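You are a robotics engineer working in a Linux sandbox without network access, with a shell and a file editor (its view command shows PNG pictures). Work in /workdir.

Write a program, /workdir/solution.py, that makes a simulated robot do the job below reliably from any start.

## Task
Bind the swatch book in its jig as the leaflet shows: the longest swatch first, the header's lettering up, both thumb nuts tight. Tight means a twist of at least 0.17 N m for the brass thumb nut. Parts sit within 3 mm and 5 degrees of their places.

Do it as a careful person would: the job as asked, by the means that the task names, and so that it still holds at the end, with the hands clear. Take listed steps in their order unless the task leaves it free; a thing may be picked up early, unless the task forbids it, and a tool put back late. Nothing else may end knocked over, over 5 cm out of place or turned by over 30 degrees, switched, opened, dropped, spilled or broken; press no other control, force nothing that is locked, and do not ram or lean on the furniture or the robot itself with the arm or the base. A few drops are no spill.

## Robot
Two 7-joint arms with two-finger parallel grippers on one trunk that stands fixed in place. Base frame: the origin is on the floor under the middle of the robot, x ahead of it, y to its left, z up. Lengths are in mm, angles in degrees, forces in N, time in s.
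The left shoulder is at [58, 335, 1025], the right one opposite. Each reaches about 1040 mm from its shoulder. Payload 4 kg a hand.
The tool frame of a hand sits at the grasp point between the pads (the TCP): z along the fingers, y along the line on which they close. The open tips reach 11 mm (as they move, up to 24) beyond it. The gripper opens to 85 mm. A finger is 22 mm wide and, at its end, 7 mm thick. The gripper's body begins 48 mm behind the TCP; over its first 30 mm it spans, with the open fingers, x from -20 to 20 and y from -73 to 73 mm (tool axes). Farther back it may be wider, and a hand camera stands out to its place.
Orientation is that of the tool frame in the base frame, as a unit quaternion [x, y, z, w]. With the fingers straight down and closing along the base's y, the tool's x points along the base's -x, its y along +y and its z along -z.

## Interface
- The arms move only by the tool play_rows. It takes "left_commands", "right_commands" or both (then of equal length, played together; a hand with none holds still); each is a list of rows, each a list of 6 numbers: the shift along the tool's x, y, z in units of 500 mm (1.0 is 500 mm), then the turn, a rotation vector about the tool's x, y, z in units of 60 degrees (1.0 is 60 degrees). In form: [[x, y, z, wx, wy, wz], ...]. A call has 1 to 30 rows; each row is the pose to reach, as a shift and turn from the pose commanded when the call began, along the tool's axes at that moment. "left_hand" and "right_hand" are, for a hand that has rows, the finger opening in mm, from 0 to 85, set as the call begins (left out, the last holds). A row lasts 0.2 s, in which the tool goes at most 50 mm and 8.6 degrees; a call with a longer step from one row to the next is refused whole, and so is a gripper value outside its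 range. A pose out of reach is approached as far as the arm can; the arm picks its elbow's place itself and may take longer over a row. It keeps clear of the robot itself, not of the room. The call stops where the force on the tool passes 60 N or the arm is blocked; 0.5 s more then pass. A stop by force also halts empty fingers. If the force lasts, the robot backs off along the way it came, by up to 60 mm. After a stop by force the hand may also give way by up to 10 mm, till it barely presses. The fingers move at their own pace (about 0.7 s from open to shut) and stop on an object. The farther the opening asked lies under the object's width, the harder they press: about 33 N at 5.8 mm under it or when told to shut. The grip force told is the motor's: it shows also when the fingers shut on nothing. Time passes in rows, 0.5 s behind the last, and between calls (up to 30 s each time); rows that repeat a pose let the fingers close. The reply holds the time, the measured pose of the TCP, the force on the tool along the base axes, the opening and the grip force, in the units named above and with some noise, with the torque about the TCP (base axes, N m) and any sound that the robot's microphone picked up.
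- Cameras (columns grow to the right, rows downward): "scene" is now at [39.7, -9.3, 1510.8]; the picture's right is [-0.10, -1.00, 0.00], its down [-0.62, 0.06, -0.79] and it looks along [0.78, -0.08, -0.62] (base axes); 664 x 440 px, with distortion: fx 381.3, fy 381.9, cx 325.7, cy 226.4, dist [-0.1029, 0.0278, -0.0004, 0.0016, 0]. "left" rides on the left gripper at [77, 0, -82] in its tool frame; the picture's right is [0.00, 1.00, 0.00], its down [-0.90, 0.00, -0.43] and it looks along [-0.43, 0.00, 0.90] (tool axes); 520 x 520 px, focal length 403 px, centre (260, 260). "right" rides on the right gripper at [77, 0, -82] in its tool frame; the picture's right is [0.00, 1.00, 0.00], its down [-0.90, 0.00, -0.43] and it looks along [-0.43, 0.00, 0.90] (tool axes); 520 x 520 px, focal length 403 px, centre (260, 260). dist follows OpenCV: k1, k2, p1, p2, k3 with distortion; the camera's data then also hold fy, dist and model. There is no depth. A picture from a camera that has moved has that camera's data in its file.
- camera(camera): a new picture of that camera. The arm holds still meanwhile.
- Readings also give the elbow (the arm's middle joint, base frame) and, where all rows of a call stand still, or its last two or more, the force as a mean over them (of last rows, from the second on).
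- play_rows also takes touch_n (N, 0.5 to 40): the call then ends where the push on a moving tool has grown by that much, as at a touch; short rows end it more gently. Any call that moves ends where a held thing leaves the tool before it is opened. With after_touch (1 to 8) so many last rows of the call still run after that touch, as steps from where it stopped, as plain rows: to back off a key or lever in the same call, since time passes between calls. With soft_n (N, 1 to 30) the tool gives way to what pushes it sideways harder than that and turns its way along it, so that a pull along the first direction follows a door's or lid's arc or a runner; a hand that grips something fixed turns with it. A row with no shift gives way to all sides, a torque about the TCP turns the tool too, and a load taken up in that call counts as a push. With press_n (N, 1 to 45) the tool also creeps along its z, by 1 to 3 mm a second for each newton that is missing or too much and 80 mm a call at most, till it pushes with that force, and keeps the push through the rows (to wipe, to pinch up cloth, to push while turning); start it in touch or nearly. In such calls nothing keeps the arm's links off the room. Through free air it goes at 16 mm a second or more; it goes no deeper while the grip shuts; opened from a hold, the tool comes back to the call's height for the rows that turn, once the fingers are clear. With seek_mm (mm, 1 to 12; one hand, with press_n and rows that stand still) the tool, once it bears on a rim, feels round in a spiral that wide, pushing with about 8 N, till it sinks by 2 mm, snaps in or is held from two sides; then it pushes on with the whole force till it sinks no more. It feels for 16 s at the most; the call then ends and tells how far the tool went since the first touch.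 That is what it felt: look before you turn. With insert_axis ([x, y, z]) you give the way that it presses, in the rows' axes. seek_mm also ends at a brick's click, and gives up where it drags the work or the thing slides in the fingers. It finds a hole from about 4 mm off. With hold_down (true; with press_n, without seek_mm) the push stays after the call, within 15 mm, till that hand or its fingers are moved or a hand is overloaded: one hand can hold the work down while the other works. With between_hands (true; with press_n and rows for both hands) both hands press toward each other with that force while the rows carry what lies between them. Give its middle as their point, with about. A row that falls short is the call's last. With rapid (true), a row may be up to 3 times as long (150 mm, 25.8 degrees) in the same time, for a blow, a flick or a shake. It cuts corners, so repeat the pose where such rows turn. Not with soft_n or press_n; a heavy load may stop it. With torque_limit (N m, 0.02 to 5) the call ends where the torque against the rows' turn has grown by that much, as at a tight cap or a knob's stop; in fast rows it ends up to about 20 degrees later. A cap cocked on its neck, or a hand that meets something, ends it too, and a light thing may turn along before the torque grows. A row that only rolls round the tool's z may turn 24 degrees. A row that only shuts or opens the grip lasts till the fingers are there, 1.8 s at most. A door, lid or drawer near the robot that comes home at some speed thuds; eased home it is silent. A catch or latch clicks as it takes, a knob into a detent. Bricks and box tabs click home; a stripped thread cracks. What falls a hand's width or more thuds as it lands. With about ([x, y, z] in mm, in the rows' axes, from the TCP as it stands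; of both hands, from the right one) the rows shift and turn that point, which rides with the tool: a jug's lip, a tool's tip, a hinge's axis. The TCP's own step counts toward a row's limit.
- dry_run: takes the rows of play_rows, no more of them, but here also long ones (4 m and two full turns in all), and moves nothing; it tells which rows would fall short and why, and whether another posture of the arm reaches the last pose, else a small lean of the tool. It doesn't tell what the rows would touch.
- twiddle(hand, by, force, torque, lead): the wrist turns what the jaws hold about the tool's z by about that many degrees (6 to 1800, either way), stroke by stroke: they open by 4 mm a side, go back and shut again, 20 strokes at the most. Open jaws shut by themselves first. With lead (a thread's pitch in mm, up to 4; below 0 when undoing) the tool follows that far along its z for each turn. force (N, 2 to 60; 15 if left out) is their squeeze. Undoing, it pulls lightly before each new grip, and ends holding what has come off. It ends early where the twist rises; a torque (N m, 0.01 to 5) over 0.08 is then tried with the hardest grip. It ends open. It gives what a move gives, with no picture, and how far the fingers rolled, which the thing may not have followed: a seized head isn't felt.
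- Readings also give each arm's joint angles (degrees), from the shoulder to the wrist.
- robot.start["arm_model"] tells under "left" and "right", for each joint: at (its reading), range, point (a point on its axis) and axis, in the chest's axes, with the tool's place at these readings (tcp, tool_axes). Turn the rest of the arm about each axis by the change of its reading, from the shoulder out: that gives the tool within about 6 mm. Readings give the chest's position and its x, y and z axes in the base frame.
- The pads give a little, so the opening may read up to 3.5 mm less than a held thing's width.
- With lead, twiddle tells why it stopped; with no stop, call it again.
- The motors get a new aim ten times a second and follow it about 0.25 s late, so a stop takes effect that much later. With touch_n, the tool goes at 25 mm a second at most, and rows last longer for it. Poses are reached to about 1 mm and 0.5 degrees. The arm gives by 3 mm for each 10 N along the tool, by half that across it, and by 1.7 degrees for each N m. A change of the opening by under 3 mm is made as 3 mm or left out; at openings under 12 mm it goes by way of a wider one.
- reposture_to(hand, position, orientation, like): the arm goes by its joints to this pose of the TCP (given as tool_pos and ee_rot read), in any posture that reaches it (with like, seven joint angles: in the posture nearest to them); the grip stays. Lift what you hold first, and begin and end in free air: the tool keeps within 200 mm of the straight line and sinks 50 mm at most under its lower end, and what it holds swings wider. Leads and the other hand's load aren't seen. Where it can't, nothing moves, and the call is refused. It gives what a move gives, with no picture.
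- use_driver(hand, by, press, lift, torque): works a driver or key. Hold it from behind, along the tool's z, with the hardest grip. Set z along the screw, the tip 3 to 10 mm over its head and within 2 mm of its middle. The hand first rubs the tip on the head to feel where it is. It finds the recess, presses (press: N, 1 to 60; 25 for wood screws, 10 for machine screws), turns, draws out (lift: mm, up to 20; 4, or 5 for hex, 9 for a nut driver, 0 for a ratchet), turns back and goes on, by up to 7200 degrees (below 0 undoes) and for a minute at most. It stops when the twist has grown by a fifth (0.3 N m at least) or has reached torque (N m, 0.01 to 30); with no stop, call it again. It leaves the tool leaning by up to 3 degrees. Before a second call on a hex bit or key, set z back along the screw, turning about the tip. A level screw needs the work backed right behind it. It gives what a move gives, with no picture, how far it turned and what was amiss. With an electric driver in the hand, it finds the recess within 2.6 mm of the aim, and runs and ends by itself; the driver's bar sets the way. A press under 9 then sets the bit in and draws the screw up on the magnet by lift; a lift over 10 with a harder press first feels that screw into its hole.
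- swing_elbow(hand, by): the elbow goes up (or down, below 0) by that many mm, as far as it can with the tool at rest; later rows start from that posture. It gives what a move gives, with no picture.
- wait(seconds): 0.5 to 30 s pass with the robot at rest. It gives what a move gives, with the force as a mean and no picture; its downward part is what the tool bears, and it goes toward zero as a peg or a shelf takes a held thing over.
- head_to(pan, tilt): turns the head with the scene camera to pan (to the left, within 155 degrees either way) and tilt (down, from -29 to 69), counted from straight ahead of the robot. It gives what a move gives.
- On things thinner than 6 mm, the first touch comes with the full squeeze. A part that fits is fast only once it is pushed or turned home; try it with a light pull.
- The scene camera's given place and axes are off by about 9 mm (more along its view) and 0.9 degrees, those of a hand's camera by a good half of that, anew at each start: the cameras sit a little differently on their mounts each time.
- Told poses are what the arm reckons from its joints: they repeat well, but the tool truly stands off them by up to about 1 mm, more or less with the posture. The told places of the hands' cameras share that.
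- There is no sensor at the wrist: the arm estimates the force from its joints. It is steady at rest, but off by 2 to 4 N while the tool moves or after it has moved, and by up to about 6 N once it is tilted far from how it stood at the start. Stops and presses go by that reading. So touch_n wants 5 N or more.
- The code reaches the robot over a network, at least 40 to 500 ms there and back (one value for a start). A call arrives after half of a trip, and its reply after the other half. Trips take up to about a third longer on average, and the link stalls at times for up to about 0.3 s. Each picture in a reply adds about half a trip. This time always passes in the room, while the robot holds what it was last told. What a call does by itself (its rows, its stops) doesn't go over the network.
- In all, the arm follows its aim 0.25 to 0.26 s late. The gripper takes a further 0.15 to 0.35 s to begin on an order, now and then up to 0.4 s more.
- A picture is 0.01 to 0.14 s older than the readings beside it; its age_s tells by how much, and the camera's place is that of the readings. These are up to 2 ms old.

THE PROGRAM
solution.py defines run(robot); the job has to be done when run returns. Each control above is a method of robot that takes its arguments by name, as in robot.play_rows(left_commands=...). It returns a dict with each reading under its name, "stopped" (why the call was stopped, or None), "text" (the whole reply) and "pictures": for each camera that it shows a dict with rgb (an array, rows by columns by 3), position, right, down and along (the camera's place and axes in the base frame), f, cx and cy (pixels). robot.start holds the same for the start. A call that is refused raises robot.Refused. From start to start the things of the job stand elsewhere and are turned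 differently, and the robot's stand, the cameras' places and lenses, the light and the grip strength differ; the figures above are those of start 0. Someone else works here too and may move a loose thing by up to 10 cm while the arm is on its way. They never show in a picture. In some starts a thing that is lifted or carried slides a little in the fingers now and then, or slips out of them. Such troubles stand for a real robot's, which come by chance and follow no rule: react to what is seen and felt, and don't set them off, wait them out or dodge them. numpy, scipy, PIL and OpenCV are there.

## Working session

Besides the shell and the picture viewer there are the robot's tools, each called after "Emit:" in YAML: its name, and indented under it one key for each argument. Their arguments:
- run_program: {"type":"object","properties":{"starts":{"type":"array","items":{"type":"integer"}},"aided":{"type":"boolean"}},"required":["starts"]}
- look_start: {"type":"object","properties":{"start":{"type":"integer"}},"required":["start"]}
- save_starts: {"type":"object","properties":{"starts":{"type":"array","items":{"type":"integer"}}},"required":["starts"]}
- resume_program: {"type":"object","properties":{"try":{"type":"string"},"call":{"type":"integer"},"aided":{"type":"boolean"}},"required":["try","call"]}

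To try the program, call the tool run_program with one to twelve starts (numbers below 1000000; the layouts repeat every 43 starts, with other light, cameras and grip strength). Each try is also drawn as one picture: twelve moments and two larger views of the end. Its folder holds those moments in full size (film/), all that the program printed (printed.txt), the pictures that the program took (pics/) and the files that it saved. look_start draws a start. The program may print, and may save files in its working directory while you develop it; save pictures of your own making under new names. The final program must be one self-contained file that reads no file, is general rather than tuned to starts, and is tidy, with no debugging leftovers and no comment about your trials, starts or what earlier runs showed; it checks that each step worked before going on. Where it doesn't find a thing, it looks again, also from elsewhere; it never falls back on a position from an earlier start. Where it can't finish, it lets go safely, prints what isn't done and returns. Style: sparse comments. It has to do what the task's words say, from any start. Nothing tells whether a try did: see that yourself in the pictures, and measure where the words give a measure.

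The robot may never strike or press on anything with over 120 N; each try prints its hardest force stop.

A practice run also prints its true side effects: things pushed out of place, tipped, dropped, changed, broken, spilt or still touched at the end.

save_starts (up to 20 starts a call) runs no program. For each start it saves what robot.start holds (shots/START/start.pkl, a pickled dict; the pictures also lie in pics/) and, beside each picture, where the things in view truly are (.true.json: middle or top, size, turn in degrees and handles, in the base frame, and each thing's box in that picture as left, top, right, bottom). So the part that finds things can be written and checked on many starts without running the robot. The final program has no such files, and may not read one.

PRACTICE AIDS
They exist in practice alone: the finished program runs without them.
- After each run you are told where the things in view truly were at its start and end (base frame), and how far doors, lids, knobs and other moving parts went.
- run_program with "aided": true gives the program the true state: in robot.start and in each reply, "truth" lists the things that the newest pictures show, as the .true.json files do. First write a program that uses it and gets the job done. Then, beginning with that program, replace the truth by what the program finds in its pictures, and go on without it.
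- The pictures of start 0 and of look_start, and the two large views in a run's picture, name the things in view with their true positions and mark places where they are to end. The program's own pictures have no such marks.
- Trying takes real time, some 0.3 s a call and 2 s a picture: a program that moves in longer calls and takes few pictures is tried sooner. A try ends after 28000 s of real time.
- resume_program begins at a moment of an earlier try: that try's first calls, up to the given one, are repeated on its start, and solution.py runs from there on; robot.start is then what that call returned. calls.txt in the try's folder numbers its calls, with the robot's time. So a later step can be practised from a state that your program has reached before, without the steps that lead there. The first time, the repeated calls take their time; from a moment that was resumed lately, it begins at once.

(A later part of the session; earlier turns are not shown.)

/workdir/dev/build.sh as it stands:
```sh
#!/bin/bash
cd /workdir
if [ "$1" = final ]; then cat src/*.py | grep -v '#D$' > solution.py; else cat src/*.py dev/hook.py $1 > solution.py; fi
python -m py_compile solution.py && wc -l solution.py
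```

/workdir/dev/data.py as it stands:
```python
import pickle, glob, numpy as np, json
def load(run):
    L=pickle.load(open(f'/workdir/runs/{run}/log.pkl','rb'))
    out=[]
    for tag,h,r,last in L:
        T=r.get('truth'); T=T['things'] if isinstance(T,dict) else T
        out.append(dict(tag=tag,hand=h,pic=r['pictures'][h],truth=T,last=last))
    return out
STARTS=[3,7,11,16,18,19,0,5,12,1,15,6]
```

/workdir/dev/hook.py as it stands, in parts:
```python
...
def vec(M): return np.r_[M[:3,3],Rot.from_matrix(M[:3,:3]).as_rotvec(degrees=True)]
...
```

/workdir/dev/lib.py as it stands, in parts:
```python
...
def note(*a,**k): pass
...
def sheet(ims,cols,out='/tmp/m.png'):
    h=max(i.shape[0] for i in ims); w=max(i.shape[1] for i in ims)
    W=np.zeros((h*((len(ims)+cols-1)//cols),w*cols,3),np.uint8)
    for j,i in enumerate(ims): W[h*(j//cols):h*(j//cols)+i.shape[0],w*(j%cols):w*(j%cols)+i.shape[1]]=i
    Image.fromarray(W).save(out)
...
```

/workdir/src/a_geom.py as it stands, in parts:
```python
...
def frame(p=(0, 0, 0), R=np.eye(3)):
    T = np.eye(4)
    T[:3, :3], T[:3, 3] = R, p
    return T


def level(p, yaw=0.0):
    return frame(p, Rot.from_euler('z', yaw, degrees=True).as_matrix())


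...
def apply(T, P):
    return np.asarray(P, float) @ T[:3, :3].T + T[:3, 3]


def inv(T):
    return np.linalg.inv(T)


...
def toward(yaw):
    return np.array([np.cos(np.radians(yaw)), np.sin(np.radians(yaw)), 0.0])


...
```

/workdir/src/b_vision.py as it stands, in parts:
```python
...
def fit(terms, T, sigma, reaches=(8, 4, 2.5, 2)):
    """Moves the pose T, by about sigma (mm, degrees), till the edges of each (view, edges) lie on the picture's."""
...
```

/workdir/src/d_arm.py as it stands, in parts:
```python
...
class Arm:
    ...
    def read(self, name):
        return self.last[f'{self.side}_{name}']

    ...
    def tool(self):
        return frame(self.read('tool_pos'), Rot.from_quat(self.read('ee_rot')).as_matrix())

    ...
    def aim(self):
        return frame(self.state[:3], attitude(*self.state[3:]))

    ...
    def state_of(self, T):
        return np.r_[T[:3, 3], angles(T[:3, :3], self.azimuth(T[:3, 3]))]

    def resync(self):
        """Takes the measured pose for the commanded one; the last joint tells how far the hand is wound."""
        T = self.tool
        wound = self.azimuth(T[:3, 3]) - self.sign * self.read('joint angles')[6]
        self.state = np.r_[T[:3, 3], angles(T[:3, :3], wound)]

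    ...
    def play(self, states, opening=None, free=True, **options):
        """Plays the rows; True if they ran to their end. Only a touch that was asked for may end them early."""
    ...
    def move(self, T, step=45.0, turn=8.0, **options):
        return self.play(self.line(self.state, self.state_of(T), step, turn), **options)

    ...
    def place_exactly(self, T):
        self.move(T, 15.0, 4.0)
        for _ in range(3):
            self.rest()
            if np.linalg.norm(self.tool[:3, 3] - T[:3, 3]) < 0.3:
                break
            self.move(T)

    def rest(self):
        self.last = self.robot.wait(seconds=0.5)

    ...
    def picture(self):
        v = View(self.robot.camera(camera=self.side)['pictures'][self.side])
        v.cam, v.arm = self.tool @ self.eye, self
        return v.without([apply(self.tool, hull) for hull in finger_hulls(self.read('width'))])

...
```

View /tmp/m.png

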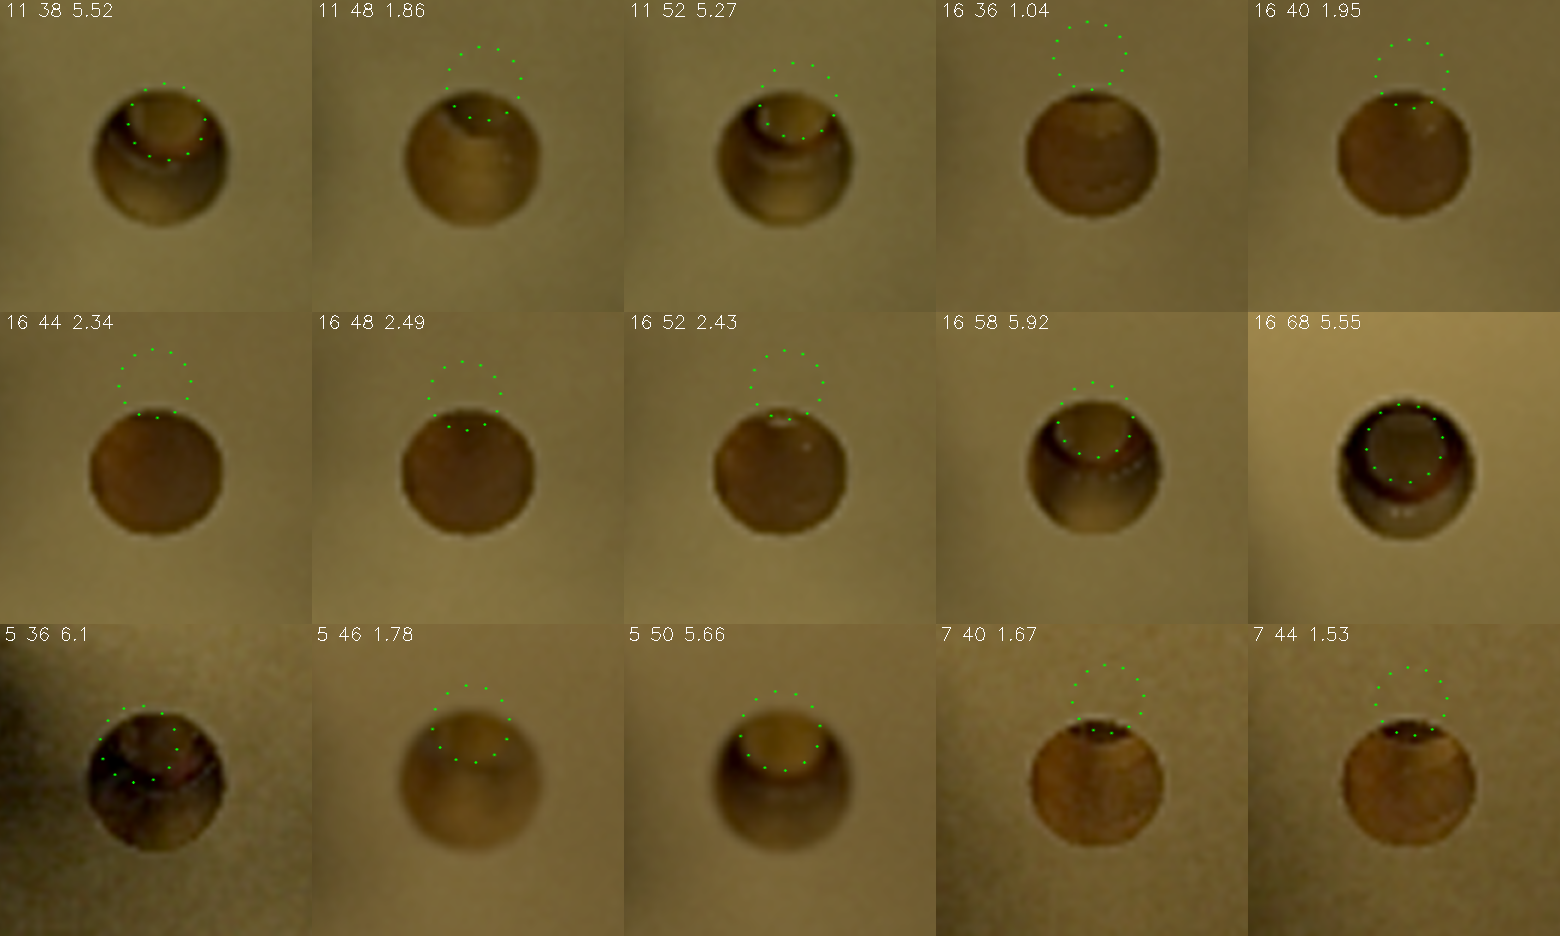

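```bash
cd /workdir && sed -n '210,215p' runs/011_start16/calls.txt && cat > dev/x_nut.py <<'E'
def _run(robot):
    st=dict(robot.start); st['pictures']={s:robot.camera(camera=s)['pictures'][s] for s in ('left','right')}; robot.start=st
    arm=Arm(robot,'right'); arm.held=25
    P=pickle.load(open('/workdir/runs/011_start16/v34.pkl','rb')); N=pickle.load(open('/workdir/runs/011_start16/v35.pkl','rb'))
    arm.eye=inv(N['tool'])@N['cam']; hold=inv(N['tool'])@N['items'][0][0]
    tip=apply(P['items'][0][0],P['items'][0][1][:12,:3]).mean(0); R=arm.aim[:3,:3]
    def at(z,d=(0,0),turn=0):
        Q=level((0,0,0),turn)[:3,:3]@R
        return frame(tip+[d[0],d[1],z+9]-Q@hold[:3,3],Q)
    def sunk():
        arm.rest(); return round(float(tip[2]+9-(arm.tool@hold)[2,3]),1)
    for how in ('plain','twist','wiggle','seek'):
        out=[]
        for d in ((0,0),(.7,0),(-.7,0),(0,.7),(0,-.7),(1.2,0),(-1.2,0),(0,1.2),(0,-1.2)):
            d=np.array(d); arm.place_exactly(at(2.5,d)); s=[]
            if how=='seek':
                arm.move(at(0,d),1.0,free=False)
                r=robot.play_rows(right_commands=[[0]*6]*2,press_n=8,seek_mm=3,insert_axis=list(-R[2])); arm.last=r; arm.resync()
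                s.append([l for l in r['text'].split('\n') if not l.startswith(('left','right','chest','head','time'))])
            else:
                arm.move(at(-3.5,d),1.0,free=False); s.append(sunk())
                if how=='twist': arm.play([arm.state_of(at(-3.5,d,t)) for t in (-5,-10,-15,-10,-5,0,5,10,5,0)],free=False); s.append(sunk())
                if how=='wiggle': arm.play([arm.state_of(at(-3.5,d+r*toward(a)[:2])) for r,a in zip([1.2]*12+[0],range(0,720,45))],free=False); s.append(sunk())
                arm.move(at(-6,d),1.0,free=False)
            s.append(sunk()); f=arm.read('contact_force')
            arm.move(at(3,d),2.0)
            v=arm.picture(); T=fit([(v,nut_edges)],arm.tool@hold,[2,.2,2,.2,4,.01],(6,4,3,2,1.5))
            note(how,d,s,f,'hold',vec(inv(arm.tool@hold)@T)[[0,2,4]])
E
dev/build.sh dev/x_nut.py
```

```text
210 327.6 s wait
211 328.6 s play_rows
212 330.0 s wait
213 331.0 s play_rows
214 333.7 s play_rows
215 335.0 s wait
1373 solution.py
```

Emit:
resume_program:
  try: "011_start16"
  call: 213
  aided: true

```text
start 16: the program ran to its end; ended at 1046 s after 481 calls; force stops 0; side effects: sb nut is still touched; picture: runs/012_start16/film.png
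truly, at the start (base frame, mm): blue linen swatch middle [650.0, 145.0, 763.0], turned 180.0 degrees; cream linen swatch middle [650.0, -315.0, 763.0], turned 180.0 degrees; red linen swatch middle [650.0, 55.0, 763.0], turned 180.0 degrees; yellow linen swatch middle [650.0, -405.0, 763.0], turned 180.0 degrees; walnut header middle [570.0, -80.0, 764.0], turned -90.0 degrees; brass thumb nut middle [487.0, -184.0, 749.0], turned -50.0 degrees; brass thumb nut middle [712.0, -482.0, 749.0], turned -33.0 degrees; binding jig middle [650.0, -130.0, 750.0], turned -90.0 degrees; swatch book back middle [680.0, -130.0, 778.0], turned -90.0 degrees
truly, at the end (base frame, mm): blue linen swatch middle [685.0, -119.0, 774.0], turned -91.0 degrees; cream linen swatch middle [684.0, -102.0, 780.0], turned -91.0 degrees; red linen swatch middle [684.0, -85.0, 787.0], turned -91.0 degrees; yellow linen swatch middle [684.0, -68.0, 794.0], turned -91.0 degrees; walnut header middle [683.0, -54.0, 802.0], turned -91.0 degrees; brass thumb nut middle [683.0, -26.0, 821.0], turned -33.0 degrees; brass thumb nut middle [712.0, -483.0, 749.0], turned -33.0 degrees; swatch book back middle [683.0, -129.0, 788.0], turned -91.0 degrees; binding jig middle [650.0, -130.0, 750.0], turned -90.0 degrees; swatch book leaflet middle [955.0, -123.0, 873.0], turned -91.0 degrees; loose thread middle [517.0, 574.0, 741.0]; tape measure middle [935.0, 155.0, 773.0], turned -79.0 degrees; yellow air stapler magazine slide middle [315.0, 768.0, 762.0], slid to 0.0 (shut 0.0, open 110.0); loose thread middle [515.0, 678.0, 741.0]; yellow air stapler trigger middle [364.0, 814.0, 762.0], turned to -0.0 degrees (shut 0.0, open 14.0); yellow air stapler middle [333.0, 831.0, 762.0], turned -82.0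 degrees
truly, parts that move: yellow air stapler magazine slide slides from 0 (shut) to 110 (open) mm: 0 at the start, 0 to 0 on the way, 0 at the end; yellow air stapler trigger turns from 0 (shut) to 14 (open) degrees: -0 at the start, -0 to -0 on the way, -0 at the end
```

```bash
cd /workdir && cut -c1-260 runs/012_start16/out.txt
```

```text
15 t348 plain: [0 0] [0.9, 0.9] [1.4, -0.8, 6.0] hold [-0.14  0.3   0.24]
28 t364 plain: [0.7 0. ] [1.0, 1.1] [-1.2, -4.1, 6.6] hold [-0.17  0.42  0.11]
41 t381 plain: [-0.7  0. ] [3.5, 5.8] [-0.1, -0.7, -0.8] hold [ 0.28 -0.04  1.97]
54 t398 plain: [0.  0.7] [3.5, 5.7] [1.6, -0.7, -0.8] hold [ 0.38 -0.21  1.43]
67 t414 plain: [ 0.  -0.7] [0.9, 0.8] [-0.1, -4.0, 4.8] hold [ 0.35 -0.19  1.6 ]
80 t431 plain: [1.2 0. ] [1.4, 5.9] [-0.8, -0.3, 0.9] hold [0.14 0.51 1.24]
93 t448 plain: [-1.2  0. ] [4.5, 6.0] [1.5, 0.0, -0.3] hold [0.17 0.42 3.25]
105 t464 plain: [0.  1.2] [0.7, 0.7] [-1.0, -3.2, 6.1] hold [0.17 0.47 3.05]
113 t475 plain: [ 0.  -1.2] [1.0, 1.0] [-1.0, -1.1, 6.1] hold [0.38 0.13 2.48]
128 t496 twist: [0 0] [0.9, 0.8, 0.8] [0.8, -0.7, 6.1] hold [0.32 0.24 2.54]
143 t516 twist: [0.7 0. ] [0.9, 0.9, 0.9] [-0.1, -2.8, 6.0] hold [ 0.57 -0.12  1.71]
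158 t537 twist: [-0.7  0. ] [4.3, 3.5, 5.7] [2.2, -1.2, -0.4] hold [0.3  0.11 1.14]
173 t558 twist: [0.  0.7] [1.0, 1.0, 1.1] [-0.1, -1.9, 6.5] hold [0.25 0.2  1.2 ]
188 t578 twist: [ 0.  -0.7] [1.1, 1.2, 1.2] [0.9, -2.0, 4.5] hold [0.26 0.25 1.05]
203 t599 twist: [1.2 0. ] [1.1, 1.1, 1.1] [0.3, -1.3, 5.7] hold [0.19 0.41 1.  ]
218 t620 twist: [-1.2  0. ] [3.5, 3.6, 6.1] [-1.4, -0.8, -0.5] hold [0.28 0.18 1.49]
228 t635 twist: [0.  1.2] [1.0, 1.0, 1.0] [-0.8, -1.2, 7.2] hold [0.2  0.3  1.65]
243 t655 twist: [ 0.  -1.2] [1.1, 1.1, 1.1] [-0.3, -1.4, 7.1] hold [0.24 0.3  1.38]
255 t673 wiggle: [0 0] [3.4, 3.3, 5.6] [0.7, -0.3, -1.6] hold [ 0.34 -0.    1.57]
270 t695 wiggle: [0.7 0. ] [0.9, 3.4, 5.7] [0.7, -4.3, 0.8] hold [ 0.49 -0.01  1.54]
285 t716 wiggle: [-0.7  0. ] [1.2, 3.4, 5.8] [-1.0, -1.5, 1.1] hold [0.24 0.33 2.76]
299 t737 wiggle: [0.  0.7] [-1.5, -1.5, -1.3] [-0.4, -1.4, 7.0] hold [0.19 0.41 2.85]
314 t758 wiggle: [ 0.  -0.7] [-0.1, 0.7, 1.0] [-3.2, -2.6, 4.9] hold [0.25 0.33 3.1 ]
329 t780 wiggle: [1.2 0. ] [-2.7, -2.5, -2.4] [-0.7, -1.8, 9.0] hold [0.17 0.74 1.39]
344 t801 wiggle: [-1.2  0. ] [1.6, 1.5, 1.6] [-1.6, -2.1, 4.8] hold [0.28 0.52 1.77]
359 t822 wiggle: [0.  1.2] [-2.5, -2.5, -2.3] [-1.0, -1.6, 9.3] hold [0.24 0.61 0.78]
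374 t843 wiggle: [ 0.  -1.2] [-2.2, -2.2, -2.2] [-0.6, -0.2, 7.3] hold [0.36 0.43 0.44]
386 t863 seek: [0 0] [['the right tool went since the first touch: [-6.2, 1.8, -5.9]', 'stopped in row 2 (right hand): it sank and bears again, or is held from two sides; the commanded pose is now the measured one'], 3.7] [0.3, -2.5, -0.5] hold [0.83 0.75 5.58
398 t894 seek: [0.7 0. ] [['the right tool went since the first touch: [-3.6, -0.5, -5.9]'], 4.7] [1.7, -3.1, 6.1] hold [1.46 1.58 4.19]
410 t912 seek: [-0.7  0. ] [['the right tool went since the first touch: [-3.8, 0.1, -8.2]', 'stopped in row 2 (right hand): it sank and bears again, or is held from two sides; the commanded pose is now the measured one'], 8.2] [0.4, -1.9, -0.3] hold [1.06 2.0
422 t932 seek: [0.  0.7] [['the right tool went since the first touch: [-4.2, 1.1, -5.5]', 'stopped in row 2 (right hand): it sank and bears again, or is held from two sides; the commanded pose is now the measured one'], 8.8] [1.8, -2.2, -0.5] hold [1.33 2.22 
434 t953 seek: [ 0.  -0.7] [['the right tool went since the first touch: [-3.2, -0.6, -8.8]', 'stopped in row 2 (right hand): it sank and bears again, or is held from two sides; the commanded pose is now the measured one'], 6.4] [0.3, -0.5, -1.0] hold [1.16 2.
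446 t984 seek: [1.2 0. ] [['the right tool went since the first touch: [-1.8, -1.9, -5.9]'], 8.3] [3.1, 0.4, 5.6] hold [-0.9  -0.18 -0.44]
458 t1001 seek: [-1.2  0. ] [['the right tool went since the first touch: [-4.7, -1.6, -6.3]', 'stopped in row 2 (right hand): it sank and bears again, or is held from two sides; the commanded pose is now the measured one'], 8.8] [0.2, -1.2, 0.6] hold [-0.94 -
469 t1021 seek: [0.  1.2] [['the right tool went since the first touch: [-2.1, -2.4, -8.3]', 'stopped in row 2 (right hand): it sank and bears again, or is held from two sides; the commanded pose is now the measured one'], 11.2] [1.9, -1.4, -3.7] hold [-0.73  
481 t1045 seek: [ 0.  -1.2] [['the right tool went since the first touch: [-0.3, 0.0, -7.6]', 'stopped in row 2 (right hand): it sank and bears again, or is held from two sides; the commanded pose is now the measured one'], 7.3] [-1.4, -1.6, -3.0] hold [-0.91 
```

```bash
cd /workdir && ls runs/011_start8/pics | grep png | head -32 | tr '\n' ' '; cat runs/011_start8/pics/$(ls runs/011_start8/pics | grep json | sed -n 3p) | head -c 600; for s in 0 1 2 3 5 7 11 12 16 18 19; do echo; echo -n "$s: "; grep -m1 survey runs/011_start$s/out.txt | cut -c15-120 | tr -d '\n'; grep 'seated' runs/011_start$s/out.txt | sed 's/.*\[\(.*\)\] .*\[v.*/\1/' | awk '{printf " %s",$3}'; done; cd dev; python - <<'E'
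from lib import *
fs=sorted(glob.glob('/workdir/runs/011_start8/pics/*.png'))
fs=[f for f in fs if 'scene' not in f][:12]
ims=[cv2.resize(np.array(Image.open(f).convert('RGB')),None,fx=.75,fy=.75,interpolation=cv2.INTER_AREA) for f in fs]
for i,f in zip(ims,fs): cv2.putText(i,f.split('/')[-1],(4,16),0,.5,(255,255,255),1)
sheet(ims,4)
E
```

```text
000_left.png 000_right.png 000_scene.png 007_scene.png 012_left.png 015_left.png 016_left.png 019_left.png 021_left.png 023_left.png 031_right.png 035_right.png 036_right.png 038_right.png 040_right.png 043_right.png 049_scene.png 051_left.png 054_left.png 056_left.png 058_left.png 064_right.png 066_right.png 068_right.png 071_right.png 077_left.png 100_right.png 109_right.png 112_right.png 115_right.png 118_right.png 122_right.png {"position": [41.4, -13.4, 1515.7], "right": [-0.1368, -0.9906, 0.0], "down": [-0.5729, 0.0791, -0.8158], "along": [0.8082, -0.1116, -0.5783], "f": 308.3, "cx": 325.7, "cy": 226.4, "fy": 308.8, "dist": [-0.1029, 0.0278, -0.0004, 0.0016, 0], "model": "radial", "age_s": 0.035}
0:  [748.49 -29.89 751.01   0.    -0.    90.11] [778.72  47.7  758.94   0.    -0.    90.43] {91: ([668.32,  1 1. 0.57 0.83 0.92 1.78
1:  [648.25 -80.2  749.18   0.    -0.    90.01] [678.95  -3.08 757.14   0.    -0.    90.29] {91: ([569.27, -2 3. 3.41
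2:  [ 649.36 -129.26  749.58   -0.      0.     89.98] [679.38 -52.9  757.68  -0.     0.    89.99] {91: ([569. 1.64 1.46 1.13 0.9 0.79
3:  [649.4   19.87 750.5   -0.     0.    89.97] [679.58  97.78 758.55  -0.     0.    89.91] {91: ([569.12,  7 1.65 1.28 0.92 0.54 0.07
5:  [749.54 -80.63 750.84   0.     0.    89.87] [779.78  -2.96 758.89   0.     0.    89.96] {91: ([668.95, -3 0.44 0.59 0.5 0.14 0.63
7:  [ 699.14 -130.08  750.84    0.      0.     90.06] [729.25 -52.34 759.02   0.     0.    90.09] {91: ([618. 1. 0.21 0.85 0.8 0.61
11:  [ 648.82 -130.32  751.34   -0.      0.     90.06] [680.44 -53.48 759.3   -0.     0.    90.05] {91: ([569. 0.45 0.24 0.4 0.29 0.43
12:  [ 648.99 -179.6   750.68    0.     -0.     90.01] [ 679.77 -102.46  758.66    0.     -0.     89.95] {91:  1.15 0.92 0.44 0.45 -0.53
16:  [ 650.67 -130.67  751.23    0.     -0.     90.  ] [680.76 -52.88 759.19   0.    -0.    90.08] {91: ([570. 0.57 0.34 0.55 -0.01 1.87
18:  [649.6  -30.45 750.42   0.    -0.    89.91] [679.87  49.59 758.56   0.    -0.    89.83] {91: ([569.05,  1 1.13 1.31 0.72 0.78
19:  [650.66 -30.54 751.66  -0.    -0.    89.81] [679.66  47.82 759.76  -0.    -0.    90.09] {91: ([568.89,  1 0.23 -0.24 -0.03 -0.24 0.74
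```

View /tmp/m.png

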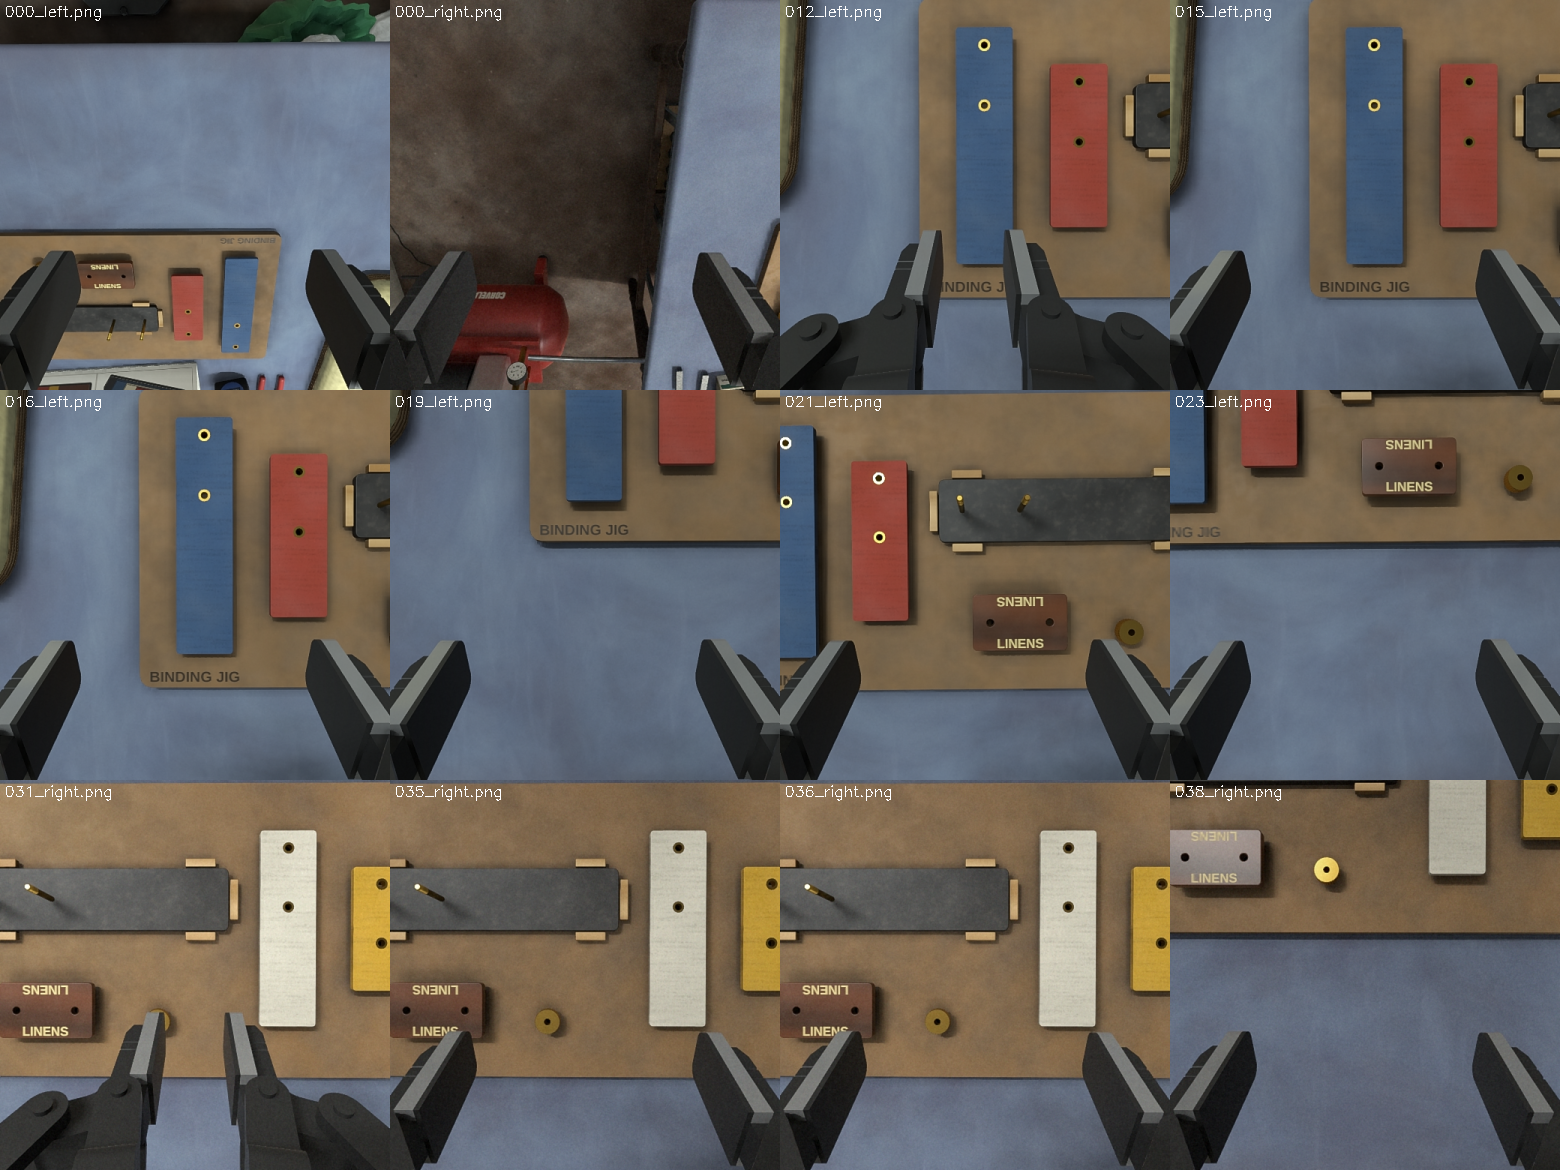

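```bash
cd /workdir && wc -l src/*.py && cat src/a_geom.py src/b_vision.py
```

```text
   72 src/a_geom.py
  253 src/b_vision.py
  161 src/c_find.py
  212 src/d_arm.py
  206 src/e_job.py
  148 src/f_plates.py
  227 src/g_nuts.py
   33 src/h_run.py
 1312 total
"""Binds the swatch book: four swatches by length, the header, then two thumb nuts."""
import copy
import functools
import itertools

import cv2
import numpy as np
from scipy.spatial.transform import Rotation as Rot

# The parts, in mm. A plate's frame lies on its top face midway between the holes, x toward the bound end.
UP = np.array([0.0, 0.0, 1.0])


class Trouble(Exception):
    pass


# ---------------------------------------------------------------- geometry

def frame(p=(0, 0, 0), R=np.eye(3)):
    T = np.eye(4)
    T[:3, :3], T[:3, 3] = R, p
    return T


def level(p, yaw=0.0):
    return frame(p, Rot.from_euler('z', yaw, degrees=True).as_matrix())


def nudge(d):
    return frame(d[:3], Rot.from_rotvec(d[3:], degrees=True).as_matrix())


def apply(T, P):
    return np.asarray(P, float) @ T[:3, :3].T + T[:3, 3]


def inv(T):
    return np.linalg.inv(T)


def unit(v):
    return v / np.maximum(np.linalg.norm(v, axis=-1, keepdims=True), 1e-9)


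def bearing(v):
    return np.degrees(np.arctan2(v[1], v[0]))


def toward(yaw):
    return np.array([np.cos(np.radians(yaw)), np.sin(np.radians(yaw)), 0.0])


def wrap(a):
    return (a + 180) % 360 - 180


def tilt(T):
    return np.degrees(np.arccos(np.clip(T[2, 2], -1, 1)))


def levelled(T):
    return level(T[:3, 3], bearing(T[:3, 0]))


def raised(T, by):
    return frame(by * UP) @ T


def gap(a, b):
    return float(np.linalg.norm(np.subtract(a[:2], b[:2])))


def grid(*axes):
    return np.array(list(itertools.product(*axes)), float)


def span(half, step):
    return np.arange(-half, half + 1e-6, step)


# ---------------------------------------------------------------- models: edge samples, as rows of point and tangent

def segment(a, b, pitch=3.0):
    a, b = np.array(a, float), np.array(b, float)
    n = max(2, int(np.linalg.norm(b - a) / pitch))
    P = a + (b - a) * ((np.arange(n) + 0.5) / n)[:, None]
    return np.hstack([P, np.tile(unit(b - a), (n, 1))])


def outward(E):
    return np.cross(E[:, 3:], UP)


def facing(E, eye):
    return np.sum((eye - E[:, :3]) * outward(E), 1)


def circle(centre, r, n):
    a = np.arange(n) * 2 * np.pi / n
    out = np.stack([np.cos(a), np.sin(a), 0 * a], 1)
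    return np.hstack([centre + r * out, np.cross(UP, out)])


def flanks(centre, r, z0, z1, eye, pitch):
    """The two outlines of an upright cylinder."""
    d = (eye - centre) * [1, 1, 0]
    if np.linalg.norm(d) < 2 * r + 5:
        return np.zeros((0, 6))
    side = r * unit(np.cross(UP, d))
    return np.vstack([segment(centre + s * side + z0 * UP, centre + s * side + z1 * UP, pitch) for s in (1, -1)])


class Plate:
    def __init__(self, name, length, width, thick, head, bevel=0.0, eyelets=False):
        self.name, self.length, self.width, self.thick = name, length, width, thick
        self.head, self.tail, self.eyelets = head, head - length, eyelets
        h, t, w, r = head - bevel, self.tail + bevel, width / 2 - bevel, 5
        pitch = max(2.0, length / 100)
        self.sides = [segment([h, r - w, 0], [h, w - r, 0], pitch), segment([h - r, w, 0], [t + r, w, 0], 1.5 * pitch),
                      segment([t, w - r, 0], [t, r - w, 0], pitch), segment([t + r, -w, 0], [h - r, -w, 0], 1.5 * pitch)]
        self.rim = np.vstack(self.sides)

    def outline(self, eye):
        """The top face's edges, without those that a side face shows next to."""
        return self.rim[facing(self.rim, eye) < 0.05 * eye[2]]

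    def holes(self, eye):
        E = np.vstack([circle(c, 3.5, 32) for c in HOLES])
        return np.vstack([E[facing(E, eye) > 0]] + [circle(c, 5.7, 32) for c in HOLES]) if self.eyelets else E

    def edges(self, eye):
        return np.vstack([self.outline(eye), self.holes(eye)])

    def box(self, T, below=0.0):
        depth = self.thick + below
        return T @ frame([self.head - self.length / 2, 0, -depth / 2]), np.array([self.length, self.width, depth]) / 2


HOLES = np.array([[28.5, 0, 0], [-28.5, 0, 0]])
SWATCHES = [Plate(f'{n} mm swatch', n, 54, 6, 45.5, eyelets=True) for n in (225, 190, 155, 120)]
HEADER = Plate('header', 91, 54, 9, 45.5, bevel=0.35)
PLATES = SWATCHES + [HEADER]
BACK = Plate('back', 256, 62, 8, 50.5, bevel=0.3)
BOARD = Plate('jig', 680, 300, 12, 340)
POST_HEIGHT = 44.0


def post_edges(eye, base, posts=HOLES):
    """The posts, from a height over the back upward."""
    E = []
    for c in posts:
        shoulder = circle(c + (POST_HEIGHT - 1) * UP, 3, 16)
        E += [circle(c + POST_HEIGHT * UP, 2, 12), shoulder[facing(shoulder, eye) < 0.5 * eye[2]],
              flanks(c, 3, max(base + 1, POST_HEIGHT - 20), POST_HEIGHT - 1, eye, 1.0)]
    return np.vstack(E)


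def nut_edges(eye):
    """A nut's frame lies in the middle of its knurled disc; the collar points down."""
    rings = [(12.05, 5, 48), (12.25, -4.6, 32), (3.3, 5, 24), (3.3, -9, 32), (6.8, -8.8, 24)]
    E = np.vstack([circle(z * UP, r, n) for r, z, n in rings]
                  + [flanks(0 * UP, 12.5, -4, 4, eye, 1.2), flanks(0 * UP, 7, -8.5, -5.5, eye, 1.0)])
    Q = E[:, None, :3] + unit(eye - E[:, :3])[:, None] * np.arange(1, 26, 1.5)[:, None]
    r, z = np.hypot(Q[..., 0], Q[..., 1]), Q[..., 2]
    return E[~np.any((r > 3.32) & ((r < 11.8) & (abs(z) < 4.8) | (r < 6.5) & (z < 0) & (z > -8.6)), 1)]


def tip_reach(width):
    """How far the finger tips stand beyond the TCP."""
    return np.sqrt(57.5 ** 2 - (width / 2 - 5.5) ** 2) - 33


def finger_edges(width):
    z, E = tip_reach(width), []
    for s in (1, -1):
        y = s * width * 0.502
        E += [segment([x, y + s * out, z - 35.5], [x, y + s * out, z - 6], 1.5) for x, out in ((11, 6.6), (11, 1.45), (-11, 0))]
        E += [segment([-6, y, z], [6, y, z], 1.0), segment([11, y + 2 * s, z - 37.6], [11, y + 6 * s, z - 37.6], 1.0)]
    return np.vstack(E)


def finger_hulls(width):
    z, y = tip_reach(width), width / 2
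    pad = np.vstack([grid((-11, 11), (y, y + 7), (z, z - 38)), grid((-8, 8), (y + 13,), (z - 10, z - 38))])
    links = np.vstack([grid((-14, 14), (y + 1, y + 22), (z - 36,)), grid((-20, 20), (10, 73), (-30, -48))])
    return [hull * [1, s, 1] for hull in (pad, links) for s in (1, -1)]


# ---------------------------------------------------------------- pictures

class View:
    def __init__(self, pic):
        self.rgb = pic['rgb'].astype(np.float32)
        self.tone = cv2.GaussianBlur((self.rgb / 100) ** 1.6, (0, 0), 0.7)
        self.log = np.log(cv2.GaussianBlur(self.rgb, (0, 0), 1.0) + 8)
        self.cam = frame(pic['position'], np.array([pic['right'], pic['down'], pic['along']]).T)
        self.f = np.array([pic['f'], pic.get('fy', pic['f'])])
        self.c = np.array([pic['cx'], pic['cy']]) - 0.5
        self.dist = pic.get('dist')
        self.free = np.zeros(self.rgb.shape[:2], np.uint8)
        self.free[4:-4, 4:-4] = 1

    def project(self, P):
        Q = (P - self.cam[:3, 3]) @ self.cam[:3, :3]
        q = Q[..., :2] / np.maximum(Q[..., 2:], 1e-3)
        if self.dist is not None:
            r2 = np.minimum(np.sum(q * q, -1, keepdims=True), 2)
            q = q * (1 + self.dist[0] * r2 + self.dist[1] * r2 * r2)
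        return np.clip(q * self.f + self.c, -1e4, 1e4)

    def on_plane(self, uv, z):
        q = (np.asarray(uv, float) - self.c) / self.f
        ray = np.concatenate([q, np.ones_like(q[..., :1])], -1) @ self.cam[:3, :3].T
        return self.cam[:3, 3] + ray * (z - self.cam[2, 3]) / ray[..., 2:]

    def eye(self, T):
        return apply(inv(T), self.cam[:3, 3])

    def sample(self, img, uv):
        flat = uv.reshape(len(uv), -1, 2).astype(np.float32)
        return cv2.remap(img, flat, None, cv2.INTER_LINEAR).reshape(uv.shape[:-1] + img.shape[2:])

    def colour(self, P):
        return self.sample(self.log, self.project(P))

    def sees(self, P):
        return self.sample(self.free, self.project(P)) > 0 if len(P) else np.zeros(0, bool)

    def stencil(self, hulls, margin=0):
        mask = np.zeros_like(self.free)
        for P in hulls:
            ring = cv2.convexHull(np.round(self.project(P)).astype(np.int32))
            cv2.fillConvexPoly(mask, ring, 1)
            if margin:
                cv2.polylines(mask, [ring], True, 1, 2 * margin)
        return mask > 0

    def without(self, hulls, margin=3):
        """This view, blind to what these bodies hide."""
        v = copy.copy(self)
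        v.free = self.free * ~self.stencil(hulls, margin)
        return v

    def normals(self, T, E):
        uv = self.project(apply(T, E[:, :3]))
        t = unit(self.project(apply(T, E[:, :3] + 0.1 * E[:, 3:])) - uv)
        return uv, t, t[:, ::-1] * [1, -1]

    def seek(self, T, E, reach):
        """For each edge sample: its place and normal in the picture, and the offset and strength of the edge there."""
        uv, t, n = self.normals(T, E)
        s = np.arange(-reach - 1, reach + 1.1, 0.5)
        line = uv[:, None] + s[:, None] * n[:, None]
        tone = sum(self.sample(self.tone, line + k * t[:, None]) for k in (-1, 0, 1)) / 3
        g = np.linalg.norm(tone[:, 2:] - tone[:, :-2], axis=2)
        peak = (g[:, 1:-1] >= g[:, :-2]) & (g[:, 1:-1] >= g[:, 2:])
        strength = peak * g[:, 1:-1] / (1.6 * tone[:, 2:-2].mean(2) + 0.3)
        s = s[2:-2]
        k = np.argmax(np.sqrt(strength) * np.exp(-0.5 * (s / reach) ** 2), 1)
        i = np.arange(len(k))
        a, b, c = g[i, k], g[i, k + 1], g[i, k + 2]
        return uv, n, s[k] + 0.25 * np.clip((c - a) / np.maximum(2 * b - a - c, 1e-6), -1, 1), strength[i, k]

    def match(self, T, E, shifts, blur=1.0):
        """How well the edges meet the picture's, for each of many shifts of the model."""
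        if not len(E):
            return np.zeros(len(shifts))
        n = 1.5 * blur * self.normals(T, E)[2]
        log = cv2.GaussianBlur(self.log, (0, 0), blur)
        uv = self.project(apply(T, E[:, :3]) + shifts[:, None])
        step = np.linalg.norm(self.sample(log, uv + n) - self.sample(log, uv - n), axis=2)
        return np.sum(step / (step + 0.3) * self.sample(self.free, uv), 1)


def support(views, edges, T, within=1.2):
    """The share of a model's edges in view that the pictures bear out."""
    hits = []
    for v in views:
        E = edges(v.eye(T))
        E = E[v.sees(apply(T, E[:, :3]))]
        if len(E):
            _, _, off, strength = v.seek(T, E, within + 1)
            hits += list((abs(off) < within) & (strength > 0.035))
    return float(np.mean(hits)) if len(hits) >= 10 else 0.0


def snap(views, edges, T, shifts, blur=1.0):
    score = sum(v.match(T, edges(v.eye(T)), shifts, blur) for v in views)
    return frame(shifts[np.argmax(score)]) @ T


def fit(terms, T, sigma, reaches=(8, 4, 2.5, 2)):
    """Moves the pose T, by about sigma (mm, degrees), till the edges of each (view, edges) lie on the picture's."""
    sigma = np.array(sigma, float)
    x = np.zeros(6)
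    for reach in reaches:
        now, found = T @ nudge(x), []
        for v, edges in terms:
            E = edges(v.eye(now))
            E = E[v.sees(apply(now, E[:, :3]))]
            if len(E):
                uv, n, off, strength = v.seek(now, E, reach)
                found.append((v, E[:, :3], n, np.sum(uv * n, 1) + off, np.clip(strength / 0.1, 0, 1) ** 2))
        if not found:
            break

        def misfit(x):
            now = T @ nudge(x)
            return np.concatenate([np.sum(v.project(apply(now, P)) * n, 1) - d for v, P, n, d, _ in found])

        weight = np.concatenate([f[-1] for f in found])
        r = misfit(x)
        J = np.stack([(misfit(x + 0.01 * e) - r) / 0.01 for e in np.eye(6)], 1)
        step = np.zeros(6)
        for width in (1.0, 0.6, 0.4, 0.3, 0.25, 0.25):
            w = weight / (1 + ((r + J @ step) / (width * reach)) ** 2) ** 2
            step = -np.linalg.solve(J.T * w @ J + np.diag(sigma ** -2.0), J.T * w @ r + x / sigma ** 2)
        x = x + step
    return T @ nudge(x)


def each(views, edges):
    return [(v, edges) for v in views]
```

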